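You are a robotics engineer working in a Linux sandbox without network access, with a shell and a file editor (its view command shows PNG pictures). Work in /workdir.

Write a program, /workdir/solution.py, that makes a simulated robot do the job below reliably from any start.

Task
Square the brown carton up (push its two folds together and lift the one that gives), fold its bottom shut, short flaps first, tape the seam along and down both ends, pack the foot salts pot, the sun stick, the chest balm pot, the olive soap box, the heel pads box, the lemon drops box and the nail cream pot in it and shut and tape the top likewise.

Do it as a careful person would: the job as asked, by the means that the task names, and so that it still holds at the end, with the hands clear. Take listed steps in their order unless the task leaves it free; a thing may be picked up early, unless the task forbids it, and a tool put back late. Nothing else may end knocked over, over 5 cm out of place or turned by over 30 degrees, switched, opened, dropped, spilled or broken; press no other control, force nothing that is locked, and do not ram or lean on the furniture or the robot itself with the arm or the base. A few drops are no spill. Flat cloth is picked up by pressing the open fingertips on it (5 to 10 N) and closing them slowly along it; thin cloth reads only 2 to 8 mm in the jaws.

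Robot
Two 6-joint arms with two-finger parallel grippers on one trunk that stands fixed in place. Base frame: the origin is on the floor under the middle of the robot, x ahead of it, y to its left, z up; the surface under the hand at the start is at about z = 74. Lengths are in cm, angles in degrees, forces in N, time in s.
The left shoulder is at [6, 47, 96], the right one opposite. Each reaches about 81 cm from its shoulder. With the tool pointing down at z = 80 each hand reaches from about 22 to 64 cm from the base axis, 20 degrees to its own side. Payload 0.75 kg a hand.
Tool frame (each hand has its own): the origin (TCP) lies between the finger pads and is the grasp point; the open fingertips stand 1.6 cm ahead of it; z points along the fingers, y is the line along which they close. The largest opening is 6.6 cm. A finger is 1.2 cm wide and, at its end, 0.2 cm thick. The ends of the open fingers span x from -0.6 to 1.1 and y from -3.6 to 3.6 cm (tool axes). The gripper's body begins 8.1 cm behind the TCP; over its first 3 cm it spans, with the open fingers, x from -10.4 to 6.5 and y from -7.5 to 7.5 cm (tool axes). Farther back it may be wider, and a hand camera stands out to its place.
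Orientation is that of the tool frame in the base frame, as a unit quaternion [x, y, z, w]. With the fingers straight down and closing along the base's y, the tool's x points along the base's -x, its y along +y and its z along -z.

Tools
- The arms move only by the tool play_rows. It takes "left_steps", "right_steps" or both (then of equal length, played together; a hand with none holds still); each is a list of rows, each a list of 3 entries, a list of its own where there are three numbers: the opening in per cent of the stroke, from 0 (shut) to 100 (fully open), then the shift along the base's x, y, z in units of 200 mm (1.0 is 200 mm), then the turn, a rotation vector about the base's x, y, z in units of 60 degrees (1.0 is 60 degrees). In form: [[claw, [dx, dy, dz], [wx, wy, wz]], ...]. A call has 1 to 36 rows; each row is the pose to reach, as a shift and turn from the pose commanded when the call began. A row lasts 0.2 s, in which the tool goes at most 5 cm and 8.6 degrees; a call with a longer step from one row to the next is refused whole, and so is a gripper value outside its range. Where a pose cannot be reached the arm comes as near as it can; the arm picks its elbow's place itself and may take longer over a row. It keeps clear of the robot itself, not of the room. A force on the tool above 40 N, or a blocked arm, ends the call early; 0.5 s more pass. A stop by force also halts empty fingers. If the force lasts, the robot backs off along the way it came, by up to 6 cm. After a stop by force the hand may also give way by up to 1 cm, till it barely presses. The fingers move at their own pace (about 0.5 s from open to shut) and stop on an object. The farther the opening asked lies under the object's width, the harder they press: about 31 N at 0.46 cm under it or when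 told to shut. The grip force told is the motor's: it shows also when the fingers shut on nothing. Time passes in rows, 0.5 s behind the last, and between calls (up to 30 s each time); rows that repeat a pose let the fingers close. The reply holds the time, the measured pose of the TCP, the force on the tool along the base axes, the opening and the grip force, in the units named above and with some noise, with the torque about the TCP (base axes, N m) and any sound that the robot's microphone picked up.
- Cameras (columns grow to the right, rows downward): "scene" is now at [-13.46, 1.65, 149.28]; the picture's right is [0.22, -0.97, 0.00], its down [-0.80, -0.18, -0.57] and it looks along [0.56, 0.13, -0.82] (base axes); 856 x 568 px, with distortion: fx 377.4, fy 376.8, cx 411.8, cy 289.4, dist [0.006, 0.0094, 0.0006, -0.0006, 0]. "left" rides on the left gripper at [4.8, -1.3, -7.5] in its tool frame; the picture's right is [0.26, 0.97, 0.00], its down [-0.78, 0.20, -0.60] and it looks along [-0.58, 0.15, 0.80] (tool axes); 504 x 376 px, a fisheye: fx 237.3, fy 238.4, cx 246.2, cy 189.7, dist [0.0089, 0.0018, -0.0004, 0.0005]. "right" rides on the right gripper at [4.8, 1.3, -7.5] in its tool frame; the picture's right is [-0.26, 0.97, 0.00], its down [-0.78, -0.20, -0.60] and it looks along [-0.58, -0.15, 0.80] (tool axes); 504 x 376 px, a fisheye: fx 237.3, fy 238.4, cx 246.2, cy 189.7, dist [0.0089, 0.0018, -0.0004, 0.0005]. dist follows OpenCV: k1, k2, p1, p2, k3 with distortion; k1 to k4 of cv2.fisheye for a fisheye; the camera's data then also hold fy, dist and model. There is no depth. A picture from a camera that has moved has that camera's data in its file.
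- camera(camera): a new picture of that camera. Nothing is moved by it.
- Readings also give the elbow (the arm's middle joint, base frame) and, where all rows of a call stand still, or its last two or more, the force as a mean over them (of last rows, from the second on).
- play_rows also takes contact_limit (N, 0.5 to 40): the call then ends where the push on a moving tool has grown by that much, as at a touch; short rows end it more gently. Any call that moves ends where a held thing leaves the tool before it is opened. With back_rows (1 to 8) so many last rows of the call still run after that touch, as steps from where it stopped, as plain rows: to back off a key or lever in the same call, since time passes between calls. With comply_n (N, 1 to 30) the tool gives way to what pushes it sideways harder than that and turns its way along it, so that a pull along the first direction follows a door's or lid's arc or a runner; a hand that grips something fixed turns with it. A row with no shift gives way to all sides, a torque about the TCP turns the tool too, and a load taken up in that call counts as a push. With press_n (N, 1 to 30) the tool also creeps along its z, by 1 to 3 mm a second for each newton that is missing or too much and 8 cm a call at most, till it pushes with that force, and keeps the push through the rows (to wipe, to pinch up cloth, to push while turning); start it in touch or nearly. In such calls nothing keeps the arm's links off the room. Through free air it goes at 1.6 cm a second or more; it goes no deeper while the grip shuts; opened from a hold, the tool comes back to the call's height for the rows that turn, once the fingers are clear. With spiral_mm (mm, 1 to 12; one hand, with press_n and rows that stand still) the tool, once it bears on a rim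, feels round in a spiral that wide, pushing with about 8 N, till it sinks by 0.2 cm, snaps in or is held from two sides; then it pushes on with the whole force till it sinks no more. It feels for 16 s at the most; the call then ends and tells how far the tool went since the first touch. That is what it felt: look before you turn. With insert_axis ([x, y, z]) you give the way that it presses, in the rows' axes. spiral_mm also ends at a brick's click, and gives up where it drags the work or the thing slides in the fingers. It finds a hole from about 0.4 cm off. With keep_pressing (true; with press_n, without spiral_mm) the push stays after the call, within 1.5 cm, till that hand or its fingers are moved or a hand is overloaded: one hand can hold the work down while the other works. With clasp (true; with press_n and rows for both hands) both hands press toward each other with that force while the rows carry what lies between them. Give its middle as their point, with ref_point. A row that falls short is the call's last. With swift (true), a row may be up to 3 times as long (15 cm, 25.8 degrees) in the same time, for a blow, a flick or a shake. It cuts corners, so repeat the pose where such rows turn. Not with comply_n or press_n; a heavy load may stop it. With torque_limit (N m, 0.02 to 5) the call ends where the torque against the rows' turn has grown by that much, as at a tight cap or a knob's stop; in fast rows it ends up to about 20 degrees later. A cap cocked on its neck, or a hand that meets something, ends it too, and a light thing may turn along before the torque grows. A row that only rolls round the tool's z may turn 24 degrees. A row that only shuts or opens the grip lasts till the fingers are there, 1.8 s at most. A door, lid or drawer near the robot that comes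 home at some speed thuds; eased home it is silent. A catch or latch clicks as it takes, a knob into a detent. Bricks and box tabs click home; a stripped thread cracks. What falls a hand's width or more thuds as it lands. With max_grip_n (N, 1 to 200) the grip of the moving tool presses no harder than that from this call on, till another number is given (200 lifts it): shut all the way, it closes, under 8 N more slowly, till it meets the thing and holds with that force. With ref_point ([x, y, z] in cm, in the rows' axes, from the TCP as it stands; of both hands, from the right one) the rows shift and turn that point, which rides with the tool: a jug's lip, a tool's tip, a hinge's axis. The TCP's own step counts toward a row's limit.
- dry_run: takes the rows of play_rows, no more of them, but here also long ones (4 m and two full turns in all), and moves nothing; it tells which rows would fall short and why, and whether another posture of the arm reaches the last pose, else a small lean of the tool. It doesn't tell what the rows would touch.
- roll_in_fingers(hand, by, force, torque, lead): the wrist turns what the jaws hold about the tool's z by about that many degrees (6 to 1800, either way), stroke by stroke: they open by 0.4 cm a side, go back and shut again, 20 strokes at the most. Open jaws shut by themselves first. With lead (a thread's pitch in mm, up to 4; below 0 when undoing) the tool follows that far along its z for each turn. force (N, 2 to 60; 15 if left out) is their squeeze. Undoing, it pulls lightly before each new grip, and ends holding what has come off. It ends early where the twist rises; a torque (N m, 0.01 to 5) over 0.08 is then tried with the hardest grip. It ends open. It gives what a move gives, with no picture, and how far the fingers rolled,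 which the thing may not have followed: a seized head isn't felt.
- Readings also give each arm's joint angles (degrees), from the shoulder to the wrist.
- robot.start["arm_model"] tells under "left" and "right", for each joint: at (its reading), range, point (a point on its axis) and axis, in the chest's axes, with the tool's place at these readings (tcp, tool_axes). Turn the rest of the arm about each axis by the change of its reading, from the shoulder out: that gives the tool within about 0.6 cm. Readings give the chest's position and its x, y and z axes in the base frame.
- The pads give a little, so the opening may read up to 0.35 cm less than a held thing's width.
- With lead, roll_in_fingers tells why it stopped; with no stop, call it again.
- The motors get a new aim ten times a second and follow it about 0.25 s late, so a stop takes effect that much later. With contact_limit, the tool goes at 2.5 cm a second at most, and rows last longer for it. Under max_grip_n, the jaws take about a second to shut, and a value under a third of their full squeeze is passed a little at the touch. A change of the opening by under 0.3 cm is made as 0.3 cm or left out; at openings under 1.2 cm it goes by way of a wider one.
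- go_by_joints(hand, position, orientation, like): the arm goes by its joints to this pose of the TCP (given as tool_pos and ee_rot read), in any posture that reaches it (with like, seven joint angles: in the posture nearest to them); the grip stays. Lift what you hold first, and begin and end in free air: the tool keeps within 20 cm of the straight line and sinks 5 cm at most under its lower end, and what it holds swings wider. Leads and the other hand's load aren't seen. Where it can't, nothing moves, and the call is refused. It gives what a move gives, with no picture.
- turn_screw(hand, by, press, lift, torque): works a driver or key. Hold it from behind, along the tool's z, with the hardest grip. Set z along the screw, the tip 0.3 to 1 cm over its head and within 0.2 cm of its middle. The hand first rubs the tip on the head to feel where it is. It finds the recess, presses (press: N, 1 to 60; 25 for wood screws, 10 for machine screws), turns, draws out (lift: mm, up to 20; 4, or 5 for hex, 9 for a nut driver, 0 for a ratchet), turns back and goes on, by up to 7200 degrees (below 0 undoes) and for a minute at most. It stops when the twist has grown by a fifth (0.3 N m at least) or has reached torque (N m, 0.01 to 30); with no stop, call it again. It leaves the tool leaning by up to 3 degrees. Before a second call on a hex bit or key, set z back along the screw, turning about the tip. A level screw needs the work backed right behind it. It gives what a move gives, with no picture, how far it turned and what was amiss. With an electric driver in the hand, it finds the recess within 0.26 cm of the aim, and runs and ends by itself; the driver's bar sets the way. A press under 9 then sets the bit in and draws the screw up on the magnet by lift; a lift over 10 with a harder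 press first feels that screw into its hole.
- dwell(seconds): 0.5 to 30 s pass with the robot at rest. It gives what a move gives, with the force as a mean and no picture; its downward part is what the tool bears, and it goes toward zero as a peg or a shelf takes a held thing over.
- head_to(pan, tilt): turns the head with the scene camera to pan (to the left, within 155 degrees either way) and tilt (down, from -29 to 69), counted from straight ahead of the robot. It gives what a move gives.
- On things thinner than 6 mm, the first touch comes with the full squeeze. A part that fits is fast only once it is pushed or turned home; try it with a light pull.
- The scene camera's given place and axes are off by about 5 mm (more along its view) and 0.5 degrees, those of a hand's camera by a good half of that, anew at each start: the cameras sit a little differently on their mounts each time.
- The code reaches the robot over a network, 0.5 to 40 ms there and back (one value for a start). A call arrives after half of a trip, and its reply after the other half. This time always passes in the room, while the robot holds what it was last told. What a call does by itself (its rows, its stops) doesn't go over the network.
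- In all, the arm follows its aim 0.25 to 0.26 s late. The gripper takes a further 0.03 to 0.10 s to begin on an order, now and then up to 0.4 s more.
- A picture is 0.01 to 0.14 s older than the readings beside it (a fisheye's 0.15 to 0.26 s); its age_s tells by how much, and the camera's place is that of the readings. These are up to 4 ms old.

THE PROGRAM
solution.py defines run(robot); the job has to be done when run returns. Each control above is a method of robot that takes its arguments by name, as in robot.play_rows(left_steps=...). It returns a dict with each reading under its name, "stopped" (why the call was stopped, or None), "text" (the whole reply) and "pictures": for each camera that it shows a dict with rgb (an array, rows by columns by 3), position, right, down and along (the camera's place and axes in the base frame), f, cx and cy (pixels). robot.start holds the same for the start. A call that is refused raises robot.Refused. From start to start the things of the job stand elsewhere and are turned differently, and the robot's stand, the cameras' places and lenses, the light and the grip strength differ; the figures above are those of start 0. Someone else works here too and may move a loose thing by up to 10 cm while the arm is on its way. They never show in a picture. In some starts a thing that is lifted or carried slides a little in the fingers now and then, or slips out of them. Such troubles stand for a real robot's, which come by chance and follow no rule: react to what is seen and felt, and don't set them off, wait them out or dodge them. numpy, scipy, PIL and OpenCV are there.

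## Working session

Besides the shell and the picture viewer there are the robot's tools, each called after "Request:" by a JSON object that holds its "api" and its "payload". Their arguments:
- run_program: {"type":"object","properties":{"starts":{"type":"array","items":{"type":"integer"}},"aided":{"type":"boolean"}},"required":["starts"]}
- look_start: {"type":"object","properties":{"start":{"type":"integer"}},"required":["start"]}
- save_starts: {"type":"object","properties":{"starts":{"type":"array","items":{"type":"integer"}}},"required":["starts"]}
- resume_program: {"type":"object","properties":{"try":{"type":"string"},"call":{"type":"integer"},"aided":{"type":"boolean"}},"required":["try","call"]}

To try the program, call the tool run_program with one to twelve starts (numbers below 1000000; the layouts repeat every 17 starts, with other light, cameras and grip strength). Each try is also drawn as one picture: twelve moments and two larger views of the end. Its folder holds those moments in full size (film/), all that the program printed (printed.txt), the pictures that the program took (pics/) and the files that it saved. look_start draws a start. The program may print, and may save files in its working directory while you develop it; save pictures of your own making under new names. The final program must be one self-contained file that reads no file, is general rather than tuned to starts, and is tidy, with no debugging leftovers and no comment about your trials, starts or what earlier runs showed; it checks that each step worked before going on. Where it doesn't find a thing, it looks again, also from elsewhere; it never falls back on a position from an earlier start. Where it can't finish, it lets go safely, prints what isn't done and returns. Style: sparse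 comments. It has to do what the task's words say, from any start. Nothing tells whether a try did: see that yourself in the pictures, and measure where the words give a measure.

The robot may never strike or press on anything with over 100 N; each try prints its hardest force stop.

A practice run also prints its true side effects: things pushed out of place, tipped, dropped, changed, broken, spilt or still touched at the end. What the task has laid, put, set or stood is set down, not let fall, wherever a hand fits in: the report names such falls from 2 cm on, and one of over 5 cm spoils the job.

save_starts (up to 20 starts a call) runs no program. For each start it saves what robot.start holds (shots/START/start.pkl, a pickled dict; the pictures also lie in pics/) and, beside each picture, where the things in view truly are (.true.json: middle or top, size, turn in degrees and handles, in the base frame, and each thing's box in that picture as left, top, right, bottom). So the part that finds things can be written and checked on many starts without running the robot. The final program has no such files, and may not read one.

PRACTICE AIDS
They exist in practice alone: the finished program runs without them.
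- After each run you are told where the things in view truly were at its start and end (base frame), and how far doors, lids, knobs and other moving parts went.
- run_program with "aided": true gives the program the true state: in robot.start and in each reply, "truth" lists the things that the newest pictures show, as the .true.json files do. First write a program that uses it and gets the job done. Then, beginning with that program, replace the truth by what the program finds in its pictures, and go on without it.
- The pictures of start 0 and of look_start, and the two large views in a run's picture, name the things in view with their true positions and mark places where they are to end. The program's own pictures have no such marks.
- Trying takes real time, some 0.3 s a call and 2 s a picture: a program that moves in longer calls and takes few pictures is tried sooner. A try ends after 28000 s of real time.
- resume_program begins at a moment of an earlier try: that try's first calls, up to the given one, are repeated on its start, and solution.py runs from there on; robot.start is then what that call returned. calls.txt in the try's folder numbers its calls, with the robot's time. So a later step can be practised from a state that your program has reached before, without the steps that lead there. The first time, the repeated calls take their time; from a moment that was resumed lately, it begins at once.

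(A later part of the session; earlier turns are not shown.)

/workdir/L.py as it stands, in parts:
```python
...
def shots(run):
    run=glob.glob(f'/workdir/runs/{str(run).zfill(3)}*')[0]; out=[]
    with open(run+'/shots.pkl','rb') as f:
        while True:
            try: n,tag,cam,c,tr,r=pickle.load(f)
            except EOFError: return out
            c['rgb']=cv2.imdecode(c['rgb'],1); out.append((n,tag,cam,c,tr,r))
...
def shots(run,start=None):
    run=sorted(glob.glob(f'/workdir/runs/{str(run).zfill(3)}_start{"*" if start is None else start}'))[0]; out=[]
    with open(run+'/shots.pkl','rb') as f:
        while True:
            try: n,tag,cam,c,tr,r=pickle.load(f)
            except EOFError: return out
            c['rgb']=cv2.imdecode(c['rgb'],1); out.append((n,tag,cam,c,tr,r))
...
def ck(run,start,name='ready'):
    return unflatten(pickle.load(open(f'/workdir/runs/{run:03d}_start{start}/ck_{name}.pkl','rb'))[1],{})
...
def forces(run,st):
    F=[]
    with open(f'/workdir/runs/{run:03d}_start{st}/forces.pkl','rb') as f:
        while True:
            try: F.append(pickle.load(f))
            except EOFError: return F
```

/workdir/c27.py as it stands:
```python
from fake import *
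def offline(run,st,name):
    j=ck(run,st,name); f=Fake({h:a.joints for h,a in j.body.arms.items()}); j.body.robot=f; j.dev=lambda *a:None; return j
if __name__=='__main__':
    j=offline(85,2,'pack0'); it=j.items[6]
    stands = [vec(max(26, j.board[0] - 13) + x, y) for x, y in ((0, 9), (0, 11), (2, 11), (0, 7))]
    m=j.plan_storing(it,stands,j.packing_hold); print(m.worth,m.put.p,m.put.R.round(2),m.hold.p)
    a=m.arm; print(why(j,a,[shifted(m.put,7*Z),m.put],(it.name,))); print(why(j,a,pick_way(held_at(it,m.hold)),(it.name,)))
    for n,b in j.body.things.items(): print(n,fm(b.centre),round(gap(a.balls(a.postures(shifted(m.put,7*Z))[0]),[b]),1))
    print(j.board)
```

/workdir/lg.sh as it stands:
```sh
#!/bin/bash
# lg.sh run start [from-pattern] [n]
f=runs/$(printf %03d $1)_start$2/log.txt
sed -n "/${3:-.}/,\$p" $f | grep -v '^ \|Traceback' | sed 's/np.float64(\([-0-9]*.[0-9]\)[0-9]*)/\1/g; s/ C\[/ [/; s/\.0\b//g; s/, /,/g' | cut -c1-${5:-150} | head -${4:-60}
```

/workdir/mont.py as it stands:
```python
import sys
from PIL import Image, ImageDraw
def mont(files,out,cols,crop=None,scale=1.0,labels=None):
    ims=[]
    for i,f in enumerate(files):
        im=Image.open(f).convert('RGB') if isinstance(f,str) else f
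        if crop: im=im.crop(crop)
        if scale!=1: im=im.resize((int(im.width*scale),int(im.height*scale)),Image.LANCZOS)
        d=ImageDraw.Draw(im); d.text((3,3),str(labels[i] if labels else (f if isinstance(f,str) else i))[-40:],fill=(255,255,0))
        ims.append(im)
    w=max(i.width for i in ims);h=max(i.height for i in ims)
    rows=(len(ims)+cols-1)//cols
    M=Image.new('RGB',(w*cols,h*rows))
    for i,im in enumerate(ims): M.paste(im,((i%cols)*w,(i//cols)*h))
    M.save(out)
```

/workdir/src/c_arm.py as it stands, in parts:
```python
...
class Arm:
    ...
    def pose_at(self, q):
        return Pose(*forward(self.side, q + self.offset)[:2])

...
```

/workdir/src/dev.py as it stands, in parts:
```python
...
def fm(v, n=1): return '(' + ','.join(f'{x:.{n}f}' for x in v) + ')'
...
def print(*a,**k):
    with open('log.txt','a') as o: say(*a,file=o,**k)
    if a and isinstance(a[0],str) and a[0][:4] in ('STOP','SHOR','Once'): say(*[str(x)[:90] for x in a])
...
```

```bash
cd /workdir && ./lg.sh 107 7 '^1[5][0-9] ' 14 170; echo ----; ./lg.sh 107 10 '^3[7][0-9] ' 26 170
```

```text
151 inspect nail True (42.1,26.3,77.4) tilt0 [41.8,26.6,77.4] 0
156 nail True 1.43 (42,26.3,77.6) seen (-0,0.1,0.2) tilt0 true (-0.6,0.3,0) tilt0
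163 hold nail 0.89 o3.7 (0.2,0.1,-0.5) tilt0 true (0.7,0.3,-0.3) tilt3
STOP 164 stopped in row 3 (left hand): the force on the tool passed its limit at 65 N (the readings are from after the stop); the commanded pose is now the mea
STOP 165 stopped in row 5 (left hand): the force on the tool passed its limit at 53 N (the readings are from after the stop); the commanded pose is now the mea
STOP 167 stopped in row 3 (left hand): the force on the tool passed its limit at 51 N (the readings are from after the stop); the commanded pose is now the mea
174 inspect oliv True (34.1,23.9,78.7) tilt0 [33.9,24.2,78.6] 0
178 oliv True 0.76 (34.1,23.9,78.7) seen (-0,0,0) tilt0 true (-0.5,0.3,-0.1) tilt0
184 hold oliv 1.09 o3 (0.1,0.1,-0.2) tilt1 true (0.7,0.3,-0.1) tilt1
194 inspect lemo True (32.7,-30.5,77.9) tilt0 [32.7,-30.1,77.9] 0
199 lemo True 1.18 (32.7,-30.7,77.8) seen (-0.1,-0.2,-0.1) tilt0 true (-0.3,0.4,0) tilt0
205 hold lemo 1.58 o3.1 (0.1,0.1,-0.1) tilt1 true (0.2,0.7,-0.4) tilt0
219 inspect foot True (35.2,31.9,78.7) tilt0 [34.7,32.1,78.6] 0
223 foot True 1.10 (35,32,78.7) seen (-0.2,0.1,0) tilt0 true (-0.8,0.2,-0.1) tilt0
----
370 lowered l(-0.8,-0.4,-0.2)o0 r(-0.1,0,0.1)o6.6 a=90 bb=89 fb=89 lb=90 rb=90 [29.8,-17.5,87.7] y-46 t90
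372 down l(-0.8,-0.3,-0.4)o0 r(-0.1,0,0.1)o6.6 a=90 bb=90 fb=90 lb=90 rb=90 [29.8,-17.5,87.7] y-46 t90
376 seen (36.5,-11.8,44.7,-0.3,90,90,90,90) 72 | a=90 bb=90 fb=90 lb=90 rb=90 [29.9,-17.4,87.6] y-46 t90
gapes -0.9286413167193981
gun [ 44.83 -37.33   0.99] [ 44.67 -37.6   -1.88]
STOP 385 stopped in row 13 (right hand): the held thing left the tool; the commanded pose is now the measured one
389 ready read(0.1,-17.8,1) bb=88 fb=88 lb=90
STOP 392 stopped in row 23 (right hand): the force on the tool passed its limit at 53 N (the readings are from after the stop); the commanded pose is now the m
STOP 393 stopped in row 2 (right hand): the force on the tool passed its limit at 70 N (the readings are from after the stop); the commanded pose is now the me
411 seen (37.4,-11.7,49.4,3,90,90,90,90) 99 | a=88 bb=53 fb=53 lb=89 rb=89 [31.2,-17.7,87.5] y-41 t90
Once more: the tape gun is not to be seen in the hand.
[] [0 0 0 0 0 0 0 0 0 0 0 0 0]
425 seen (37.4,-11.7,49.4,3.1,52.6,87.5,54.3,88.7) 115 | a=88 bb=53 fb=53 lb=89 rb=89 [31.2,-17.7,87.5] y-41 t90
clasped -0.5279943451378699
434 clasp l(0,-0.2,0.7)o6.6 r(0.1,0.3,0.1)o6.6 a=87 lb=89 rb=89 [31.5,-17.8,87.6] y-40 t90
436 rolled l(-0.3,-0.5,1)o6.6 r(0,0.1,0.1)o6.6 a=87 lb=89 rb=89 [28.4,-18.3,89.2] y-45 t89
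438 down l(-0.4,-0.2,0.3)o6.6 r(-0.2,0.3,0.2)o6.6 a=87 lb=89 rb=89 [28.2,-18.1,90.9] y-45 t91
440 free l(-0.3,0.1,-0)o6.6 r(-0.2,0.2,0)o6.6 a=88 bb=52 fb=52 lb=89 rb=89 [28,-17.9,87.5] y-46 t90
447 seen (34.7,-12.5,44.7,3,52.4,88.8,53.8,95.8) 108 | a=88 bb=52 fb=52 lb=89 rb=89 [28,-17.9,87.5] y-46 t90
456 arc l(0,-0.1,1.1)o6.4 r(0.5,-0.2,1.1)o6.2 a=87 bb=52 fb=52 lb=99 rb=101 [28.1,-17.7,87.5] y-46 t90
458 roll l(0.6,0.1,0)o4.1 r(-0.2,0.4,0.1)o4 a=88 bb=52 fb=62 lb=100 rb=100 [27.4,-18.2,87.5] y-47 t90
460 left out l(0.2,-0.1,0)o6.6 r(-0.2,0.4,0.2)o4 a=89 bb=52 fb=61 ft=3 lb=88 rb=100 [27.5,-18.1,87.5] y-48 t90
466 seen (34.2,-12.6,43.1,1,52.5,89.8,55.3,97.9) 74 | a=89 bb=52 fb=61 ft=3 lb=88 rb=100 [27.6,-18.1,87.5] y-48 t90
472 swept l(0,0.1,-0.2)o0 r(-0.2,0.4,0.1)o4 a=89 bb=52 fb=61 lb=88 rb=100 [27.6,-18.2,87.5] y-48 t90
refit (34.2,-12.7,43,1,53.2,88,59.4,95)
476 across l(-0.4,-0.1,1)o0 r(-0.2,0.4,0.1)o4 a=90 bb=64 fb=64 lb=88 rb=100 [27.6,-18.2,87.5] y-48 t90
```

```bash
cd /workdir && for s in 7 10 12 13 14 15; do echo "== $s"; grep -h '^\[\(True\|False\)\|over \|back ' runs/107_start$s/log.txt | cut -c1-90; done; ./lg.sh 107 13 'clearing' 60 150
```

```text
== 7
306 over l(-0.0,-0.0,0.2)o0.2 r(0.2,-0.8,-1.0)o1.1 a=135 rb=-0 C[40.1, -0.8, 75.1] y-88.0 
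308 back l(-0.1,-0.0,0.2)o0.2 r(-0.1,-0.1,-0.5)o3.0 a=99 bb=0 rb=-0 C[39.5, -1.2, 75.1] y-
[True] [1 1 1 1 1 1 1 1 1 1 1 1 1]
[True] [1 1 1 1 1 1 1 1 1 1 1 1 1]
== 10
249 over l(-0.2,-0.2,-0.1)o0.2 r(0.5,-0.8,-1.2)o1.1 a=135 fb=0 rb=-0 C[40.8, 6.9, 75.1] y-
251 back l(-0.2,-0.1,-0.0)o0.2 r(-0.0,-0.2,-0.2)o3.0 a=97 bb=0 fb=0 rb=-0 C[40.8, 6.7, 75.
[True] [1 1 1 1 1 1 1 1 1 1 1 1 1]
[True] [1 1 1 1 1 1 1 1 1 1 1 1 1]
== 12
235 over l(0.1,0.2,-0.2)o0.2 r(0.2,-0.8,-1.0)o1.1 a=135 bb=0 fb=0 rb=-0 C[36.5, 2.5, 75.1]
237 back l(0.2,0.2,-0.1)o0.2 r(0.1,-0.2,-0.3)o3.0 a=98 bb=0 fb=0 rb=-0 C[36.1, 2.1, 75.1] 
[True] [1 1 1 1 1 1 1 1 1 1 1 1 1]
[False] [1 1 1 1 1 1 1 1 1 1 1 1 1]
[False, False] [1 1 1 1 1 1 1 1 1 1 1 1 1]
== 13
531 over l(-0.2,0.3,-0.0)o0.2 r(0.4,-1.0,-1.1)o1.2 a=135 rb=-0 C[36.6, 3.2, 75.1] y-91.0 t
533 back l(-0.2,0.3,0.0)o0.2 r(0.1,-0.3,-0.3)o3.0 a=97 bb=0 fb=0 rb=-0 C[36.6, 3.2, 75.1] 
[True] [1 1 1 1 1 1 1 1 1 1 1 1 1]
[True] [1 1 1 1 1 1 1 1 1 1 1 1 1]
== 14
209 over l(-0.0,-0.0,-0.0)o0.2 r(0.4,-1.0,-1.0)o1.1 a=135 fb=0 rb=-0 C[41.5, -0.7, 75.1] y
211 back l(0.0,-0.0,0.0)o0.2 r(-0.2,0.0,-0.0)o3.0 a=98 bb=0 fb=0 rb=-0 C[41.6, -0.7, 75.1]
[True] [1 1 1 1 1 1 1 1 1 1 1 1 1]
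[True] [1 1 1 1 1 1 1 1 1 1 1 1 1]
== 15
193 over l(0.0,0.3,0.0)o0.2 r(0.1,-0.9,-0.7)o1.3 a=133 fb=0 rb=-0 C[41.2, 7.5, 75.1] y-91.
195 back l(0.1,0.3,0.1)o0.2 r(-0.1,-0.1,-0.3)o3.0 a=90 bb=0 rb=0 C[44.3, 10.3, 75.4] y-105
[True] [1 1 1 1 1 1 1 1 1 1 1 1 1]
[True] [1 1 1 1 1 1 1 1 1 1 1 1 1]
== clearing the goods out of the way
60 inspect heel True (68.9,-25.2,77.5) tilt0 [68.1,-26.4,77.5] 0
65 heel True 1.28 (68.9,-25.3,77.7) seen (-0.1,-0.1,0.2) tilt0 true (-1.1,-1.2,0) tilt0
74 hold heel 1.13 o4.9 (0,0.1,-0.2) tilt1 true (1.1,-0.7,-0.9) tilt1
85 inspect sun  True (58.3,-6.1,76.8) tilt70 [57.5,-7.2,76.8] 71
90 sun  True 0.99 (58,-6.2,76.9) seen (-0.3,-0.1,0.1) tilt67 true (-1.1,-1.1,0) tilt71
96 hold sun  0.73 o3.2 (-0.2,-0,0.5) tilt89 true (1.1,-0.7,-0.1) tilt94
104 sun  True 1.48 (43.5,-28.3,76.4) seen (-0.3,-0.4,-0.3) tilt90 true (-1.5,-1.2,0) tilt89
STOP 110 stopped in row 6 (right hand): the held thing left the tool; the commanded pose is now the measured one
Once more: the sun stick slipped.
126 inspect sun  True (45.3,-58.5,75.9) tilt90 [44,-59.1,75.8] 89
133 sun  True 1.14 (45.4,-58.6,75.8) seen (0.1,-0.2,-0.1) tilt88 true (-1.6,-0.6,-0.1) tilt89
STOP 137 stopped in row 3 (right hand): the held thing left the tool; the commanded pose is now the measured one
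Once more: the sun stick slipped.
151 inspect sun  True (43.3,-58.9,75.9) tilt89 [42,-59.5,75.8] 89
158 sun  True 1.02 (43.2,-58.9,76) seen (-0.1,0.1,0.1) tilt89 true (-1.6,-0.6,-0.1) tilt89
166 hold sun  0.88 o3.2 (0.3,0,0.5) tilt0 true (1.2,-0.6,1.2) tilt180
176 inspect foot True (48,22,78.7) tilt0 [48.1,21.2,78.6] 0
181 foot True 1.16 (48,22,78.7) seen (-0,-0,0.1) tilt0 true (-0.2,-0.8,-0.1) tilt0
189 hold foot 0.91 o4.2 (-0.4,-0.1,0.1) tilt1 true (-0.4,-0.9,0.1) tilt1
198 inspect ches True (46.9,32.5,77) tilt0 [47.1,31.7,77] 0
202 ches True 1.66 (46.9,32.5,77) seen (-0.1,-0,0) tilt0 true (-0.1,-0.8,0) tilt0
208 hold ches 1.37 o4.7 (-0.1,-0,0.1) tilt1 true (-0.1,-0.8,-0.1) tilt2
216 inspect oliv True (39.3,20.3,78.7) tilt0 [39.3,19.7,78.6] 0
220 oliv True 1.01 (39.3,20.2,78.6) seen (-0,-0.1,-0) tilt0 true (-0.3,-0.6,-0.1) tilt0
227 hold oliv 1.15 o3 (-0.1,-0.1,-0.3) tilt1 true (-0.2,-0.6,-0.3) tilt1
237 inspect lemo True (31.5,-26.1,77.9) tilt0 [30.7,-26.7,77.9] 0
241 lemo True 1.47 (31.5,-26.2,77.9) seen (-0.1,-0,-0) tilt0 true (-1.1,-0.6,0) tilt0
247 hold lemo 1.46 o3.1 (0.1,0.1,0.4) tilt1 true (1.6,-0.6,0.4) tilt2
257 inspect nail True (27.1,28.6,77.4) tilt0 [27.2,28.2,77.4] 0
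261 nail True 1.36 (27,28.6,77.5) seen (-0.1,0,0.1) tilt0 true (-0.2,-0.4,0) tilt0
267 hold nail 1.26 o3.8 (-0.2,-0.1,0.2) tilt1 true (-0.1,-0.4,-0) tilt1
285 inspect heel True (55.6,-53.2,75.6) tilt89 [54.4,-54.1,75.4] 90
288 heel True 1.61 (55.7,-53.2,75.6) seen (0.1,0,-0) tilt89 true (-1.5,-0.9,-0.2) tilt90
296 hold heel 0.90 o4.9 (0.1,0.1,-0.4) tilt89 true (1.2,-0.7,-0.7) tilt87
304 heel True 1.62 (43.8,-27.9,76.4) seen (-0,-0,0.1) tilt88 true (-1.1,-0.8,-0) tilt90
310 hold heel 1.02 o4.9 (0,0,0.3) tilt90 true (1.2,-0.7,0.2) tilt88
318 heel True 1.64 (43.6,-27.8,76.5) seen (-0.2,0.1,0.2) tilt89 true (-1.3,-0.8,-0) tilt90
325 hold heel 0.99 o4.9 (-0.4,0.1,0.3) tilt90 true (0.9,-0.8,0.1) tilt89
333 heel True 1.66 (43.6,-27.8,76.4) seen (-0.2,0.1,0.1) tilt89 true (-1.2,-0.7,-0) tilt90
340 hold heel 1.05 o4.9 (-0.1,0,0.2) tilt90 true (1,-0.7,0.1) tilt88
351 heel True 1.70 (43.6,-27.8,76.4) seen (-0.2,0,0.1) tilt89 true (-1.2,-0.8,-0) tilt90
358 hold heel 1.08 o4.9 (-0.3,0.1,0.9) tilt89 true (1,-0.7,0.7) tilt88
368 heel True 1.62 (43.7,-27.9,76.5) seen (-0.1,-0.1,0.2) tilt88 true (-1.2,-0.8,-0) tilt90
375 hold heel 1.03 o4.9 (0,0.1,0.3) tilt90 true (1.1,-0.7,0.3) tilt88
383 heel True 1.52 (43.7,-28,76.6) seen (-0.1,-0.2,0.3) tilt88 true (-1.1,-1,-0) tilt90
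390 hold heel 1.03 o4.9 (-0.2,0.1,0.2) tilt90 true (1,-0.8,0.1) tilt88
399 heel True 1.64 (43.8,-27.7,76.5) seen (0,0.2,0.2) tilt88 true (-1.1,-0.6,-0) tilt90
407 hold heel 0.95 o4.9 (-0.5,0.1,-0.1) tilt90 true (0.7,-0.8,-0.2) tilt88
Once more: the heel pads box could not be cleared out of the way.
426 sun  True 0.51 (45.3,-57.3,75.8) seen (-0.1,0.1,0.1) tilt90 true (-5.5,3.3,2.2) tilt180
Once more: the hand missed the sun stick.
436 inspect sun  True (41.8,-53.3,77.9) tilt0 [40.7,-53.9,77.9] 180
440 heel True 1.24 (43.6,-27.9,76.3) seen (0.2,0.2,-0.6) tilt89 true (-1.1,-0.5,-0.6) tilt90
447 hold heel 0.86 o4.9 (0.7,0,0.9) tilt75 true (-0.5,0.7,1.1) tilt86
455 heel True 1.59 (43.9,-27.9,76.7) seen (0.1,-0,-0.4) tilt76 true (-0.9,-0.8,-0.9) tilt90
463 hold heel 0.89 o4.9 (-0.2,0.1,-0.3) tilt1 true (-1.2,-0.7,1.1) tilt13
475 ches True 1.51 (42.4,40.4,76.9) seen (0.1,0.2,-0.3) tilt88 true (-0,-0.7,-0.1) tilt0
481 hold ches 1.29 o4.8 (-0.4,0,0.4) tilt90 true (0.4,-0.8,-0.1) tilt4
490 ches True 0.87 (43.5,23.8,78.5) seen (0.2,-0.3,0) tilt85 true (-0.9,-1,-1.4) tilt0
```

```bash
cd /workdir && ./lg.sh 107 12 'taping its top' 70 130 | grep -v ' in \| bent \| arc \| roll \| out \|swept\|refit\|across\|lowered' ; sed -n 60,101p src/e_calib.py
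```

```text
== folding and taping its top
729 seen (41.7,-10.8,45.8,0,-5.5,3.9,-6.6,-2.6) 105 | a=87 bb=90 bt=-6 ft=-5 lt=-0 rt=-0 [46.8,-5,80.1] y-45 t90
748 seen (41.7,-11,45,0,-5.7,84,61.6,100.1) 69 | a=87 bt=60 ft=-5 lt=86 rb=90 rt=98 [46.8,-5.2,80.1] y-45 t90
765 down l(-1.1,-0.6,-0.1)o0 r(0,-0.1,-0.3)o6.6 a=88 bt=90 ft=90 lt=90 rb=90 rt=90 [47.1,-5.4,80.1] y-46 t90
769 seen (41.8,-11.4,44.4,-0.9,90,90,90,90) 66 | a=88 bt=90 ft=90 lt=90 rb=90 rt=90 [47.1,-5.4,80.1] y-46 t90
gapes -1.0206671630525705
gun [ 38.87 -42.6    0.12] [ 38.66 -42.77  -0.68]
781 ready read(-0.1,-17.6,0.9) true(-0.2,-17.7,-0) lean8 side0 droop41 box(0.3,0.4) bt=90 ft=90 lt=90
hold [-1.04  0.01 -0.05] [-0.    0.17  0.35]
steepest 68
785 (-14.5,-4.2,15) read(0.2,-14.5,-4.3) true(-0,-14.5,-4.3) lean15 side0 droop40 box(0.3,0.4) bt=90 ft=90 lt=90
787 (-11.8,-3,15,9) read(-0.1,-10.1,-3.6) true(-0.3,-12.6,-3.5) lean20 side-1 droop40 box(0.3,0.4) bt=90 ft=90 lt=90 rip
789 (-12.5,1,15,3) read(-0.1,-11.4,0.5) true(-0.2,-12.6,0.3) lean17 side0 droop41 box(0.3,0.4) bt=90 ft=90 lt=90 rip
791 (-3,1.8,30,3,8) read(-0.3,-2.1,1.4) true(-0.4,-4.1,1.8) lean36 side1 droop41 box(0.3,0.4) bt=90 ft=90 lt=90 rip rip
794 (12.6,1.5,48,3,8) read(-0.9,15.5,-1) true(-1,15.8,-2) lean40 side1 droop42 box(0.4,0.4) bt=90 ft=90 lt=90 rip rip rip rip
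796 (14.6,-1.6,68) read(0.5,14.6,-0.7) true(0.3,14.4,-1.8) lean66 side2 droop42 box(0.4,0.4) bt=90 ft=90 lt=90
798 (12.2,-3.2,68,-9,3) read(0.3,11.9,-2.5) true(0.2,12.6,-4.6) lean63 side2 droop42 box(0.3,0.4) bt=90 ft=90 lt=90 rip snap rip
800 (14,-2.5,38) read(-0.2,14.1,-2.2) true(-0.6,16.2,-3.9) lean31 side1 droop41 box(0.3,0.4) bt=90 ft=90 lt=90 snap rip snap
802 (17,7,25) read(-0.1,16.8,6.7) true(-0.2,19,5.4) lean19 side2 droop42 box(0.3,0.4) bt=90 ft=90 lt=90
804 (-18,1,8) read(-0,-18.1,1.3) true(0.8,-17,0.8) lean6 side4 droop43 box(0.3,0.4) bt=90 ft=90 lt=90
816 seen (41.8,-11.1,43.9,-0.9,90,90,90,90) 86 | a=88 bt=90 ft=90 lt=90 rb=90 rt=90 [47.1,-5.3,80.1] y-46 t90
[False] [1 1 1 1 1 1 1 1 1 1 1 1 1]
831 down l(-0.1,0.2,-0.1)o0 r(0,0,-0.4)o6.6 a=88 bt=90 ft=90 lt=90 rt=90 [47.1,-5.3,80.1] y-46 t90
835 seen (41.8,-11.3,44.5,-0.9,90,90,90,90) 58 | a=88 bt=90 ft=90 lt=90 rt=90 [47.1,-5.3,80.1] y-46 t90
gapes -0.03020515562971024
gun [ 38.87 -42.6    0.12] [ 38.52 -42.72  -0.92]
847 ready read(0,-17.7,1.2) true(-0.2,-17.8,0.4) lean8 side1 droop41 box(0.3,0.4) bt=90 ft=90 lt=90
hold [-0.72  0.03  0.05] [-0.   -1.27  0.21]
steepest 68
852 (-14.5,-4.2,15) read(-0.2,-14.3,-4.5) true(-0.8,-14.3,-4.7) lean15 side-1 droop41 box(0.3,0.4) bt=90 ft=90 lt=90
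855 (-11.8,-3,15,9) read(0.1,-10,-3.5) true(-0.6,-12.7,-3.5) lean20 side-1 droop41 box(0.3,0.4) bt=90 ft=90 lt=90 rip
857 (-12.5,1,15,3) read(0.1,-11.5,0.6) true(-0.3,-12.8,0.3) lean17 side-0 droop42 box(0.3,0.4) bt=90 ft=90 lt=90 rip
859 (-3,1.8,30,3,8) read(-0.1,-2.3,1.4) true(-0.7,-4.3,1.8) lean36 side-1 droop41 box(0.2,0.4) bt=90 ft=90 lt=90 rip rip
862 (12.6,1.5,48,3,8) read(-1,15.4,-1) true(-0.8,15.5,-2) lean41 side-1 droop42 box(0.2,0.4) bt=90 ft=90 lt=90 rip rip rip rip
864 (14.6,-1.6,68) read(0.3,14.5,-0.8) true(0.6,14.1,-1.8) lean66 side-0 droop43 box(0.3,0.4) bt=90 ft=90 lt=90
866 (12.2,-3.2,68,-9,3) read(0.2,12,-2.7) true(0.3,12.5,-4.7) lean63 side-1 droop43 box(0.3,0.4) bt=90 ft=90 lt=90 rip snap rip
868 (14,-2.7,38) read(-0.3,14,-2.4) true(-0.4,16.1,-4.1) lean31 side-1 droop42 box(0.3,0.3) bt=90 ft=90 lt=90 snap rip snap
870 (17,7,25) read(-0.3,16.7,6.7) true(0.4,18.8,5.4) lean19 side1 droop44 box(0.3,0.3) bt=90 ft=90 lt=90
872 (-18,1,8) read(0.3,-18.2,1.5) true(0.3,-17.3,0.9) lean6 side4 droop44 box(0.3,0.3) bt=90 ft=90 lt=90
885 seen (41.9,-11.1,44.7,-0.9,90,90,90,90) 83 | a=88 bt=90 ft=90 lt=90 rt=90 [47.1,-5.3,80.1] y-46 t90
[False,False] [1 1 1 1 1 1 1 1 1 1 1 1 1]
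== drawing the hands back
    guesses = [near + (x, y, 0) for x in (0, -6, 6) for y in (0, -6, 6)]
    flat, score = best_search(lambda x: [sketch(view, placed(FLAT_EDGES, *x))], guesses, (3, 3, 4))
    if score.mean() < .12:
        raise Failed('the flat carton is not to be seen')
    return flat


def find_sheet(view):
    """The instruction sheet, which leans back behind the board."""
    axes, half = ry(29.4), vec(.2, 21, 15)
    middle = 15 * axes[:, 2] + 74.3 * Z
    a, b, c, d = (middle + axes @ (half * (0, i, k)) for i, k in ((-1, -1), (1, -1), (1, 1), (-1, 1)))
    outline = edges([(a, b, STEP, 12), (b, c, STEP, 9), (c, d, STEP, 12), (d, a, STEP, 9)])
    guesses = [(x, y, 0) for x in (60, 66, 72) for y in range(-20, 21, 8)]
    (x, y, yaw), score = best_search(lambda x: [sketch(view, placed(outline, *x))], guesses, (4, 4, 8), 30)
    if score.mean() < .2:
        raise Failed('the instruction sheet is not to be seen')
    return Block(rz(yaw) @ middle + (x, y, 0), rz(yaw) @ axes, half)


def ring(x, y, z, radius, count, kind):
    a = (np.arange(count)[:, None] + (0, .5, 1)) * 360 / count
    return Edges(np.stack([x + radius * cos(a), y + radius * sin(a), z + 0 * a], -1), np.full(count, kind))


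GUN_EDGES = joined(ring(3.75, .95, 80.3, 5.4, 14, STEP), ring(3.75, .95, 80.3, 3.67, 12, EITHER), edges([
    ((-15.3, -3, 79.3), (-2.7, -3, 79.3), STEP, 6), ((-15.3, -.7, 79.3), (-2.7, -.7, 79.3), STEP, 6),
    ((-15.3, -3, 79.3), (-15.3, -.7, 79.3), STEP, 1), ((-2.7, -3, 79.3), (-2.7, -.7, 79.3), STEP, 1)]))
GUN_PARTS = {'gun handle': ((-15.6, -3.5, 75.5), (-2, -.3, 79.6)), 'gun roll': ((-1.8, -4.6, 75), (9.3, 6.5, 80.5)),
             'gun head': ((8, -6.6, 75), (15.8, 2, 80.6))}


def find_gun(views, near, spread=(3, 3, 5), offsets=(0, -6, 6)):
    guesses = [near + (x, y, 0) for x in offsets for y in offsets]
    gun, score = best_search(lambda x: [sketch(view, placed(GUN_EDGES, *x)) for view in views], guesses, spread)
    return gun if score.mean() > .2 else None


def gun_blocks(gun):
    blocks = {name: between_corners(*corners) for name, corners in GUN_PARTS.items()}
    return {name: Block(rz(gun[2]) @ b.centre + (*gun[:2], 0), rz(gun[2]), b.half) for name, b in blocks.items()}
```

```bash
cd /workdir && cat > c59.py <<'E'
from c27 import *
import sys
run,st,a,b=map(int,sys.argv[1:5]); side=sys.argv[5] if len(sys.argv)>5 else None
j=ck(run,st,'s1')
for n,stp,row in forces(run,st):
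    if a<=n<=b:
        for h,q,e,f,t,p in row:
            if side and h!=side: continue
            arm=j.body.arms[h]; P=arm.pose_at(q)
            print(n,h,fm(q,0),fm(e),fm(f,0),fm(P.p),'z',fm(P.R[:,2],2),'x',fm(P.R[:,0],2),'STOP' if stp else '')
E
python c59.py 107 7 160 169 left; ls runs/107_start7 | head -50 | tr '\n' ' '
```

```text
160 left (37,20,110,-20,47,-99) (-0.5,6.2,0.2,-3.2,-7.1,3.7) (0,-0,-7) (41.2,26.1,83.2) z (0.22,0.13,-0.97) x (0.84,0.48,0.25) 
161 left (20,14,116,6,66,17) (17.6,5.4,-6.9,-24.9,-18.2,-116.6) (3,-1,16) (34.9,34.5,85.5) z (-0.25,-0.01,-0.97) x (-0.97,0.00,0.25) 
162 left (20,14,116,6,66,18) (-0.1,0.2,0.6,-0.2,0.1,0.1) (3,-2,12) (34.7,34.6,85.5) z (-0.26,-0.01,-0.97) x (-0.97,-0.00,0.26) 
164 left (20,15,117,6,63,16) (-0.0,-1.4,-0.4,-0.5,3.2,2.0) (-4,1,5) (34.8,34.6,84.0) z (-0.25,-0.01,-0.97) x (-0.97,0.02,0.25) STOP
165 left (19,15,117,6,62,15) (0.1,-0.1,-0.3,-0.2,0.4,0.5) (-2,-0,2) (35.0,34.5,84.0) z (-0.24,-0.02,-0.97) x (-0.97,0.03,0.24) STOP
166 left (19,15,117,6,62,16) (0.0,-0.2,-0.3,0.1,-0.1,-0.2) (-1,0,-0) (34.9,34.6,84.1) z (-0.24,-0.01,-0.97) x (-0.97,0.02,0.24) 
167 left (19,15,117,6,62,13) (0.1,-0.1,-0.3,-0.4,0.8,1.9) (-3,2,2) (35.2,34.4,84.1) z (-0.23,-0.03,-0.97) x (-0.97,0.05,0.23) STOP
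168 left (19,15,117,6,62,14) (0.0,-0.2,-0.3,-0.0,0.0,-0.3) (-3,1,1) (35.2,34.4,84.1) z (-0.23,-0.03,-0.97) x (-0.97,0.05,0.23) 
169 left (19,15,117,6,62,14) (0.0,-0.2,-0.3,-0.0,0.0,-0.3) (-2,0,1) (35.2,34.4,84.1) z (-0.23,-0.03,-0.97) x (-0.97,0.05,0.23) 
calls.txt ck_c101.pkl ck_c121.pkl ck_c146.pkl ck_c167.pkl ck_c189.pkl ck_c210.pkl ck_c234.pkl ck_c245.pkl ck_c289.pkl ck_c316.pkl ck_c333.pkl ck_c354.pkl ck_c375.pkl ck_c391.pkl ck_c480.pkl ck_c514.pkl ck_c531.pkl ck_c549.pkl ck_c591.pkl ck_c651.pkl ck_c672.pkl ck_c692.pkl ck_c735.pkl ck_c778.pkl ck_c79.pkl ck_c801.pkl ck_c819.pkl ck_c908.pkl ck_s1.pkl ck_s2.pkl ck_s3.pkl ck_s4.pkl ck_s5.pkl ck_s6.pkl ck_s7.pkl ck_s8.pkl ck_s9.pkl film film.png forces.pkl log.txt pics printed.txt shots.pkl solution.py 
```

```bash
cd /workdir && ./lg.sh 107 7 'clearing' 34 150; cat > c60.py <<'E'
from L import *
import sys
run,st=map(int,sys.argv[1:3]); ns=list(map(int,sys.argv[3:]))
S=[s for s in shots(run,st) if s[0] in ns]
mont([Image.fromarray(s[3]['rgb']).resize((504,376)) for s in S],'/workdir/v/a.png',min(3,len(S)),labels=[f'{s[0]} {s[2]} {s[1]}' for s in S])
E
python - <<'E'
import os; os.chdir('/workdir')
from L import *
print([(s[0],s[2][0]) for s in shots(107,7) if 50<s[0]<245])
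E
```

```text
== clearing the goods out of the way
63 inspect sun  True (70.8,-29.3,77.9) tilt0 [70.4,-29.2,77.9] 0
68 sun  True 0.76 (70.4,-30,77.9) seen (-0.4,-0.8,-0) tilt0 true (-0.7,0.1,0) tilt0
75 hold sun  0.33 o3.4 (0,0,0) tilt0 true (-0.3,0.8,-0.1) tilt1
84 inspect ches True (49,28.2,77) tilt0 [48.6,28.5,77] 0
89 ches True 1.57 (48.9,28.1,77) seen (-0,-0,0) tilt0 true (-0.7,0.3,0) tilt0
96 hold ches 1.22 o4.6 (-0.3,0.1,0.1) tilt1 true (0.5,0.4,-0) tilt1
104 inspect foot True (47.2,15.4,78.7) tilt0 [47,15.7,78.6] 0
109 foot True 1.16 (47.1,15.4,78.7) seen (-0,-0,0.1) tilt0 true (-0.5,0.3,-0.1) tilt0
116 hold foot 0.70 o4.3 (-0.1,0.1,-0.2) tilt1 true (0.8,0.4,-0.3) tilt1
129 inspect heel True (47.5,-28,78.4) tilt0 [47.6,-27.4,78.4] 0
133 heel True 0.99 (47.7,-28.1,78.4) seen (0.2,-0.1,0) tilt0 true (-0.2,0.6,0) tilt0
140 hold heel 0.52 o2.7 (0,0,0) tilt1 true (-0.1,0.7,-0.3) tilt0
151 inspect nail True (42.1,26.3,77.4) tilt0 [41.8,26.6,77.4] 0
156 nail True 1.43 (42,26.3,77.6) seen (-0,0.1,0.2) tilt0 true (-0.6,0.3,0) tilt0
163 hold nail 0.89 o3.7 (0.2,0.1,-0.5) tilt0 true (0.7,0.3,-0.3) tilt3
STOP 164 stopped in row 3 (left hand): the force on the tool passed its limit at 65 N (the readings are from after the stop); the commanded pose is no
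STOP 165 stopped in row 5 (left hand): the force on the tool passed its limit at 53 N (the readings are from after the stop); the commanded pose is no
STOP 167 stopped in row 3 (left hand): the force on the tool passed its limit at 51 N (the readings are from after the stop); the commanded pose is no
174 inspect oliv True (34.1,23.9,78.7) tilt0 [33.9,24.2,78.6] 0
178 oliv True 0.76 (34.1,23.9,78.7) seen (-0,0,0) tilt0 true (-0.5,0.3,-0.1) tilt0
184 hold oliv 1.09 o3 (0.1,0.1,-0.2) tilt1 true (0.7,0.3,-0.1) tilt1
194 inspect lemo True (32.7,-30.5,77.9) tilt0 [32.7,-30.1,77.9] 0
199 lemo True 1.18 (32.7,-30.7,77.8) seen (-0.1,-0.2,-0.1) tilt0 true (-0.3,0.4,0) tilt0
205 hold lemo 1.58 o3.1 (0.1,0.1,-0.1) tilt1 true (0.2,0.7,-0.4) tilt0
219 inspect foot True (35.2,31.9,78.7) tilt0 [34.7,32.1,78.6] 0
223 foot True 1.10 (35,32,78.7) seen (-0.2,0.1,0) tilt0 true (-0.8,0.2,-0.1) tilt0
229 hold foot 0.90 o4.3 (0.1,0.1,0.1) tilt1 true (0.8,0.3,-0) tilt1
245 inspect sun  True (54.3,-57.5,77.9) tilt0 [54.2,-57.2,77.9] 0
256 inspect nail True (45.7,39.7,76.9) tilt89 [45.4,39.9,76.8] 90
260 nail True 1.52 (45.7,39.7,76.9) seen (0,-0,-0) tilt90 true (-0.6,0.2,-0.1) tilt90
267 hold nail 1.40 o3.9 (-0.1,0.1,0.3) tilt89 true (0.6,0.4,-0) tilt90
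277 nail True 1.63 (45.7,19.2,77) seen (-0.1,0,-0.4) tilt88 true (-0.7,0.4,-0.5) tilt88
284 hold nail 0.84 o3.7 (-0.5,0.1,0.1) tilt1 true (-0.6,0.8,-0.3) tilt1
[(52, 'r'), (55, 's'), (60, 'r'), (63, 'r'), (68, 'r'), (75, 'r'), (84, 'l'), (89, 'l'), (96, 'l'), (104, 'l'), (109, 'l'), (116, 'l'), (126, 'r'), (129, 'r'), (133, 'r'), (140, 'r'), (151, 'l'), (156, 'l'), (163, 'l'), (174, 'l'), (178, 'l'), (184, 'l'), (194, 'r'), (199, 'r'), (205, 'r'), (213, 's'), (216, 'l'), (219, 'l'), (223, 'l'), (229, 'l'), (239, 'r'), (242, 's')]
```

```bash
cd /workdir && python c60.py 107 7 55 116 151 163 174 213 && python - <<'E'
import os; os.chdir('/workdir')
from L import *
for s in shots(107,7):
    if s[0] in (116,126,129,151,156,163,174,213):
        print(s[0],[(t['name'][:4],t['centre'],t['tilt']) for t in s[4] if t['name'][:4] in('foot','nail')])
for c in ('c121','c146'):
    j=ck(107,7,c); print([(it.name[:4],fm(it.centre)) for it in j.items], list(j.body.things), j.board)
E
```

```text
116 [('foot', [41.7, 35.6, 85.3], 1), ('nail', [41.8, 26.6, 77.4], 0)]
126 [('foot', [41.7, 35.3, 78.6], 0), ('nail', [41.8, 26.6, 77.4], 0)]
129 [('foot', [41.7, 35.3, 78.6], 0), ('nail', [41.8, 26.6, 77.4], 0)]
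151 [('foot', [41.7, 35.3, 78.6], 0), ('nail', [41.8, 26.6, 77.4], 0)]
156 [('foot', [34.6, 32.8, 78.6], 0), ('nail', [41.8, 26.6, 77.4], 0)]
163 [('foot', [34.5, 33.1, 78.7], 3), ('nail', [34.3, 34.9, 84.9], 3)]
174 [('foot', [34.7, 32.2, 78.6], 0), ('nail', [29.7, 35.4, 77.0], 88)]
213 [('foot', [34.7, 32.1, 78.6], 0), ('nail', [45.4, 39.9, 76.8], 90)]
[('foot', '(42.4,35.0,78.7)'), ('sun ', '(53.4,-58.2,77.9)'), ('ches', '(52.4,35.3,77.0)'), ('oliv', '(34.1,23.9,78.7)'), ('heel', '(47.8,-27.7,78.4)'), ('lemo', '(33.0,-30.6,77.9)'), ('nail', '(42.7,26.6,77.2)')] ['sheet', 'carton', 'gun handle', 'gun roll', 'gun head', 'olive soap box', 'lemon drops box', 'nail cream pot', 'heel pads box', 'sun stick', 'chest balm pot', 'foot salts pot'] [40.74 -7.05  1.86]
[('foot', '(42.4,35.0,78.7)'), ('sun ', '(53.4,-58.2,77.9)'), ('ches', '(52.4,35.3,77.0)'), ('oliv', '(34.1,23.9,78.7)'), ('heel', '(45.4,-58.4,77.5)'), ('lemo', '(33.0,-30.6,77.9)'), ('nail', '(42.7,26.6,77.2)')] ['sheet', 'carton', 'gun handle', 'gun roll', 'gun head', 'olive soap box', 'lemon drops box', 'nail cream pot', 'sun stick', 'chest balm pot', 'foot salts pot', 'heel pads box'] [40.74 -7.05  1.86]
```

View /workdir/v/a.png

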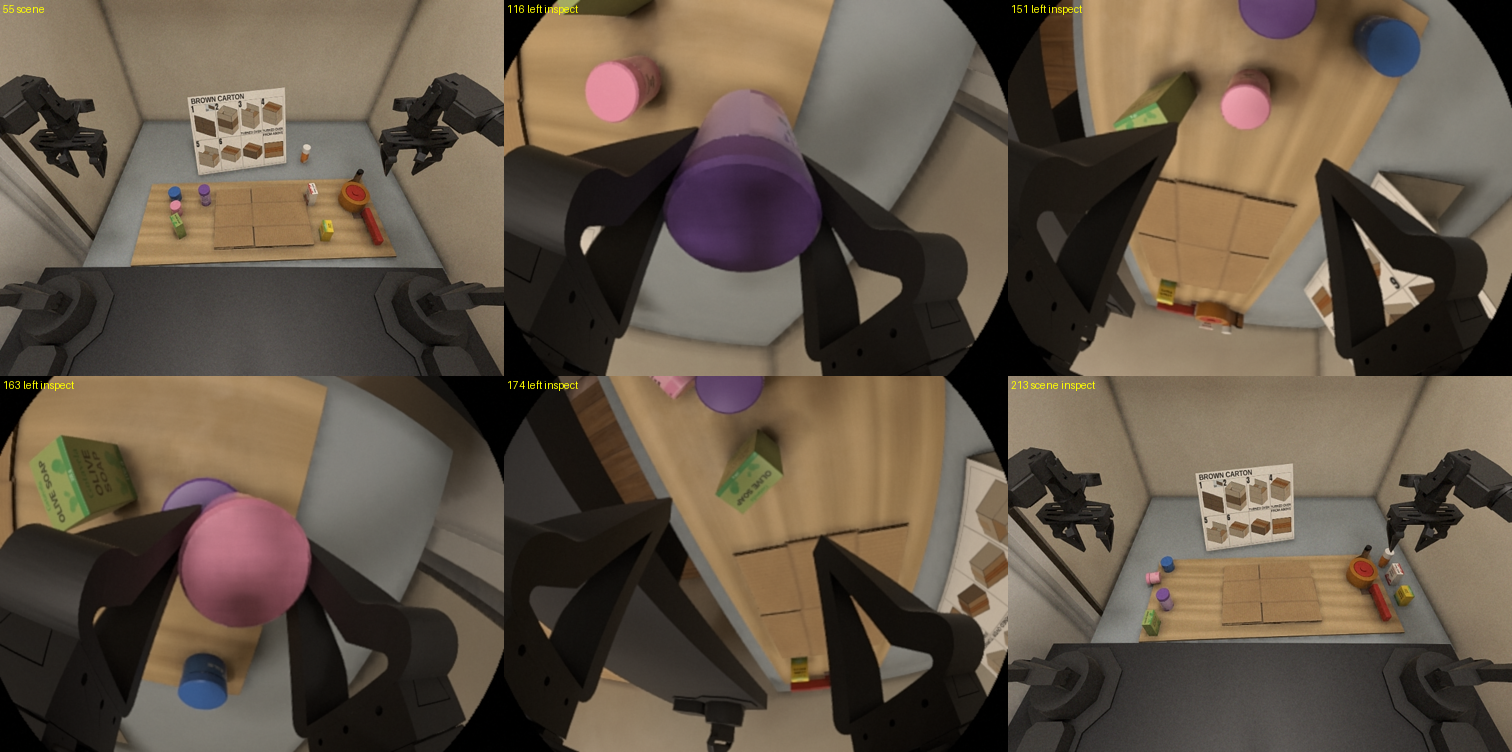

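```bash
cd /workdir && for f in runs/107_start*/log.txt runs/102_start*/log.txt; do grep -h -A2 '(14.6, -1.6, 68)' $f | sed 's/np.float64(\([-0-9]*.[0-9]\)[0-9]*)/\1/g; s/ box.*=[0-9]*//; s/ side.*droop[0-9]*//; s/, /,/g' | grep -v '^--' | cut -d' ' -f2- | paste - - - | sed 's/(14.6,-1.6,68) //; s/read([-0-9.]*,/r(/g; s/true([-0-9.]*,/t(/g' | cut -c1-210 | sed "s/^/${f:5:3}${f:14:2} /"; done
```

```text
10710 r(14.7,-0.6) t(14.4,-0.9) lean66	(12.2,-3.3,68,-9,3) r(12.2,-2.3) t(12.4,-3.4) lean63 rip	(14,-2.3,38) r(13.9,-1.7) t(14.3,-2.3) lean35 rip snap
10710 r(14.3,-1.0) t(14.0,-1.7) lean65	(12.2,-3.0,68,-9,3) r(11.8,-2.4) t(12.5,-4.3) lean61 rip	(14,-2.4,38) r(13.8,-2.3) t(14.1,-3.1) lean35 snap
10712 r(14.8,-1.4) t(14.7,-2.5) lean65	(12.2,-2.6,68,-9,3) r(11.9,-2.4) t(12.6,-4.4) lean62 rip	(14,-2.3,38) r(14.3,-2.3) t(16.6,-4.0) lean30 snap
10712 r(14.6,-0.7) t(14.4,-1.8) lean66	(12.2,-3.2,68,-9,3) r(11.9,-2.5) t(12.6,-4.6) lean63 rip snap rip	(14,-2.5,38) r(14.1,-2.2) t(16.2,-3.9) lean31 snap rip snap
10712 r(14.5,-0.8) t(14.1,-1.8) lean66	(12.2,-3.2,68,-9,3) r(12.0,-2.7) t(12.5,-4.7) lean63 rip snap rip	(14,-2.7,38) r(14.0,-2.4) t(16.1,-4.1) lean31 snap rip snap
10713 r(14.8,-1.3) t(14.5,-1.8) lean66	(12.2,-2.6,68,-9,3) r(12.1,-2.4) t(12.5,-3.9) lean63 rip	(14,-2.4,38) r(14.1,-2.5) t(14.4,-3.2) lean36 snap
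10713 r(15.1,-0.3) t(14.5,-0.8) lean66	(12.2,-3.7,68,-9,3) r(12.5,-2.5) t(12.5,-4.0) lean63 rip	(14,-2.5,38) r(14.3,-1.5) t(15.1,-2.6) lean33 snap
10714 r(14.6,-1.1) t(14.4,-1.8) lean64	(12.2,-2.9,68,-9,3) r(12.0,-2.6) t(12.5,-4.3) lean62 rip	(14,-2.5,38) r(13.9,-2.2) t(15.0,-3.2) lean33 snap
10714 r(14.9,-0.6) t(14.7,-1.0) lean54	(12.2,-3.4,68,-9,3) r(11.3,-2.1) t(12.7,-4.0) lean50 rip	(12.2,-3.6,68,-9,5) r(11.3,-3.2) t(12.7,-5.0) lean50 snap rip
10715 r(14.8,-0.6) t(14.4,-0.9) lean66	(12.2,-3.4,68,-9,3) r(12.3,-2.4) t(12.6,-3.7) lean64 rip	(14,-2.3,38) r(14.0,-1.8) t(14.5,-2.6) lean35 rip snap
10715 r(14.8,-0.4) t(14.6,-0.7) lean66	(12.2,-3.6,68,-9,3) r(12.2,-2.3) t(12.5,-3.5) lean65 rip	(14,-2.3,38) r(14.3,-1.5) t(14.9,-2.3) lean35 rip snapsed: -e expression #1, char 11: unknown option to 's'
sed: -e expression #1, char 11: unknown option to 's'
sed: -e expression #1, char 11: unknown option to 's'
sed: -e expression #1, char 11: unknown option to 's'
sed: -e expression #1, char 11: unknown option to 's'
sed: -e expression #1, char 11: unknown option to 's'
sed: -e expression #1, char 11: unknown option to 's'
```

```bash
cd /workdir && ./lg.sh 107 14 'taping its top' 30 150; ./lg.sh 107 13 '^490 ' 8 150
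```

```text
== folding and taping its top
714 in l(0.1,-0,0.1)o0 r(0,-0,-0.1)o0 a=87 bb=90 bt=-52 fb=90 ft=-43 lt=-0 [45.8,-6.3,80.1] y-44 t90
716 bent l(1.5,1,-0.2)o0 r(-0,-0.2,-0.1)o0 a=87 bb=90 bt=15 fb=90 ft=13 lt=-0 rt=0 [46.3,-5.8,80.1] y-45 t90
724 seen (41.4,-11.3,46.2,0,-5.2,2,-4.3,-1.9) 110 | a=87 bb=90 bt=-5 ft=-4 lt=-0 rt=0 [46.3,-5.8,80.1] y-45 t90
734 arc l(0.8,0,1.4)o6.6 r(-0.5,1.1,0.9)o6.6 a=87 bt=-5 fb=90 ft=-4 lt=102 rb=90 rt=104 [46.3,-5.8,80.1] y-45 t90
736 roll l(0.6,0.4,0.3)o4.1 r(-1.1,1.4,-0.1)o4.1 a=87 bt=59 fb=90 ft=-4 lt=100 rb=90 rt=99 [46.3,-5.9,80.1] y-45 t90
738 left out l(-0.1,0.2,-0.2)o6.6 r(-1.1,1.5,-0)o4.2 a=87 bt=59 fb=90 ft=-4 lt=86 rb=90 rt=99 [46.3,-5.9,80.1] y-45 t90
744 seen (41.4,-11.4,46.1,0,-5.2,82.6,61.3,101) 71 | a=87 bt=59 fb=90 ft=-4 lt=86 rb=90 rt=99 [46.3,-5.9,80.1] y-45 t90
750 swept l(0.1,-0.4,1.4)o0 r(-1,1.3,-0)o4.2 a=88 bt=59 fb=90 ft=26 lt=87 rt=99 [46.5,-6.2,80.1] y-45 t90
refit (41.7,-11.6,45.9,-1.4,49.7,88,61.7,95)
754 across l(-1.5,-1.4,2.5)o0 r(-1,1.3,0)o4.2 a=88 bt=59 fb=90 ft=39 lt=88 rb=90 rt=99 [46.5,-6.2,80.1] y-45 t90
756 right out l(-1.6,-1.5,2.4)o0 r(-0,-0.2,0)o6.6 a=88 bt=54 fb=90 ft=40 lt=88 rb=90 rt=89 [46.5,-6.2,80.1] y-45 t90
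759 lowered l(-2.2,-2.2,4)o0 r(-0,-0.2,0.1)o6.6 a=88 bt=59 fb=90 ft=47 lt=88 rb=90 rt=89 [46.8,-6.3,80.1] y-45 t90
763 lowered l(-2.9,-2.4,3.1)o0 r(0,-0.2,0.3)o6.6 a=88 bt=66 fb=90 ft=55 lt=89 rb=90 rt=89 [46.8,-6.3,80.1] y-46 t90
767 lowered l(-1.7,-1.1,0.4)o0 r(0.1,-0.2,0.4)o6.6 a=88 bt=85 fb=90 ft=76 lt=89 rb=90 rt=90 [48.4,-5.6,80.1] y-53 t90
769 down l(-1.8,-1.1,-0.1)o0 r(0.1,-0.2,0.5)o6.6 a=88 bt=90 fb=90 ft=81 lt=90 rb=90 rt=90 [48.4,-5.6,80.1] y-53 t90
773 seen (42.9,-10.2,37.4,-1.4,90,90,90,90) 61 | a=88 bt=90 fb=90 ft=82 lt=90 rb=90 rt=90 [48.4,-5.6,80.1] y-53 t90
gapes -2.137732766013001
gun [ 44.32 -45.42  -0.76] [ 44.04 -45.3   -0.5 ]
785 ready read(-0.2,-18,0.9) true(-0.3,-18.2,-0.4) lean8 side-2 droop38 box(-0.4,0.2) bt=90 ft=82 lt=90
hold [-1.34  0.08  0.42] [ 0.    1.46 -0.78]
steepest 56
788 (-14.5,-4.2,15) read(0.2,-14.2,-4.2) true(-0.1,-14.1,-4.3) lean14 side-1 droop37 box(-0.4,0.2) bt=90 ft=82 lt=90
791 (-11.8,-3,15,9) read(-0.2,-10.2,-3.5) true(-0.4,-12.7,-3.4) lean19 side-1 droop38 box(-0.3,0.2) bt=90 ft=82 lt=90 rip
793 (-12.5,1,15,3) read(-0.2,-11.7,0.8) true(-0.3,-12.6,0.5) lean17 side-1 droop38 box(-0.3,0.2) bt=90 ft=82 lt=90 rip
795 (-3,1.8,30,3,8) read(-0.2,-2,1.7) true(-0.5,-3.1,1.8) lean32 side-0 droop38 box(-0.3,0.2) bt=90 ft=90 lt=90 rip rip
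798 (12.6,1.5,48,3,8) read(-1.1,15.8,-0.7) true(-1.2,15.6,-1.1) lean40 side-0 droop39 box(-0.3,0.2) bt=90 ft=90 lt=90 rip rip rip
800 (14.6,-1.6,68) read(0.1,14.9,-0.6) true(0.2,14.7,-1) lean54 side1 droop39 box(-0.3,0.2) bt=90 ft=90 lt=90
802 (12.2,-3.4,68,-9,3) read(0.2,11.3,-2.1) true(0.2,12.7,-4) lean50 side0 droop39 box(-0.3,0.2) bt=90 ft=90 lt=90 rip
804 (12.2,-3.6,68,-9,5) read(-0,11.3,-3.2) true(0.1,12.7,-5) lean50 side-0 droop39 box(-0.3,0.2) bt=90 ft=90 lt=90 snap rip
490 ches True 0.87 (43.5,23.8,78.5) seen (0.2,-0.3,0) tilt85 true (-0.9,-1,-1.4) tilt0
497 hold ches 1.06 o4.8 (1.3,0,0.7) tilt1 true (1.7,0.9,0.7) tilt84
514 inspect heel True (25.3,-53.3,77.5) tilt0 [24.2,-53.7,77.5] 0
== squaring the carton up
529 away l(-0.2,0.2,-0.1)o0.2 r(-0.2,-0.2,-0.5)o1.4 a=97 bb=0 rb=-0 [36.8,4.5,75.1] y-93 t0
531 over l(-0.2,0.3,-0)o0.2 r(0.4,-1,-1.1)o1.2 a=135 rb=-0 [36.6,3.2,75.1] y-91 t0
533 back l(-0.2,0.3,0)o0.2 r(0.1,-0.3,-0.3)o3 a=97 bb=0 fb=0 rb=-0 [36.6,3.2,75.1] y-90 t0
541 seen (37,2.8,0.5,8.6,0,0,0,0) 121 | a=82 bb=0 fb=0 lb=0 rb=-0 [36.6,3.2,75.1] y-90 t0
```

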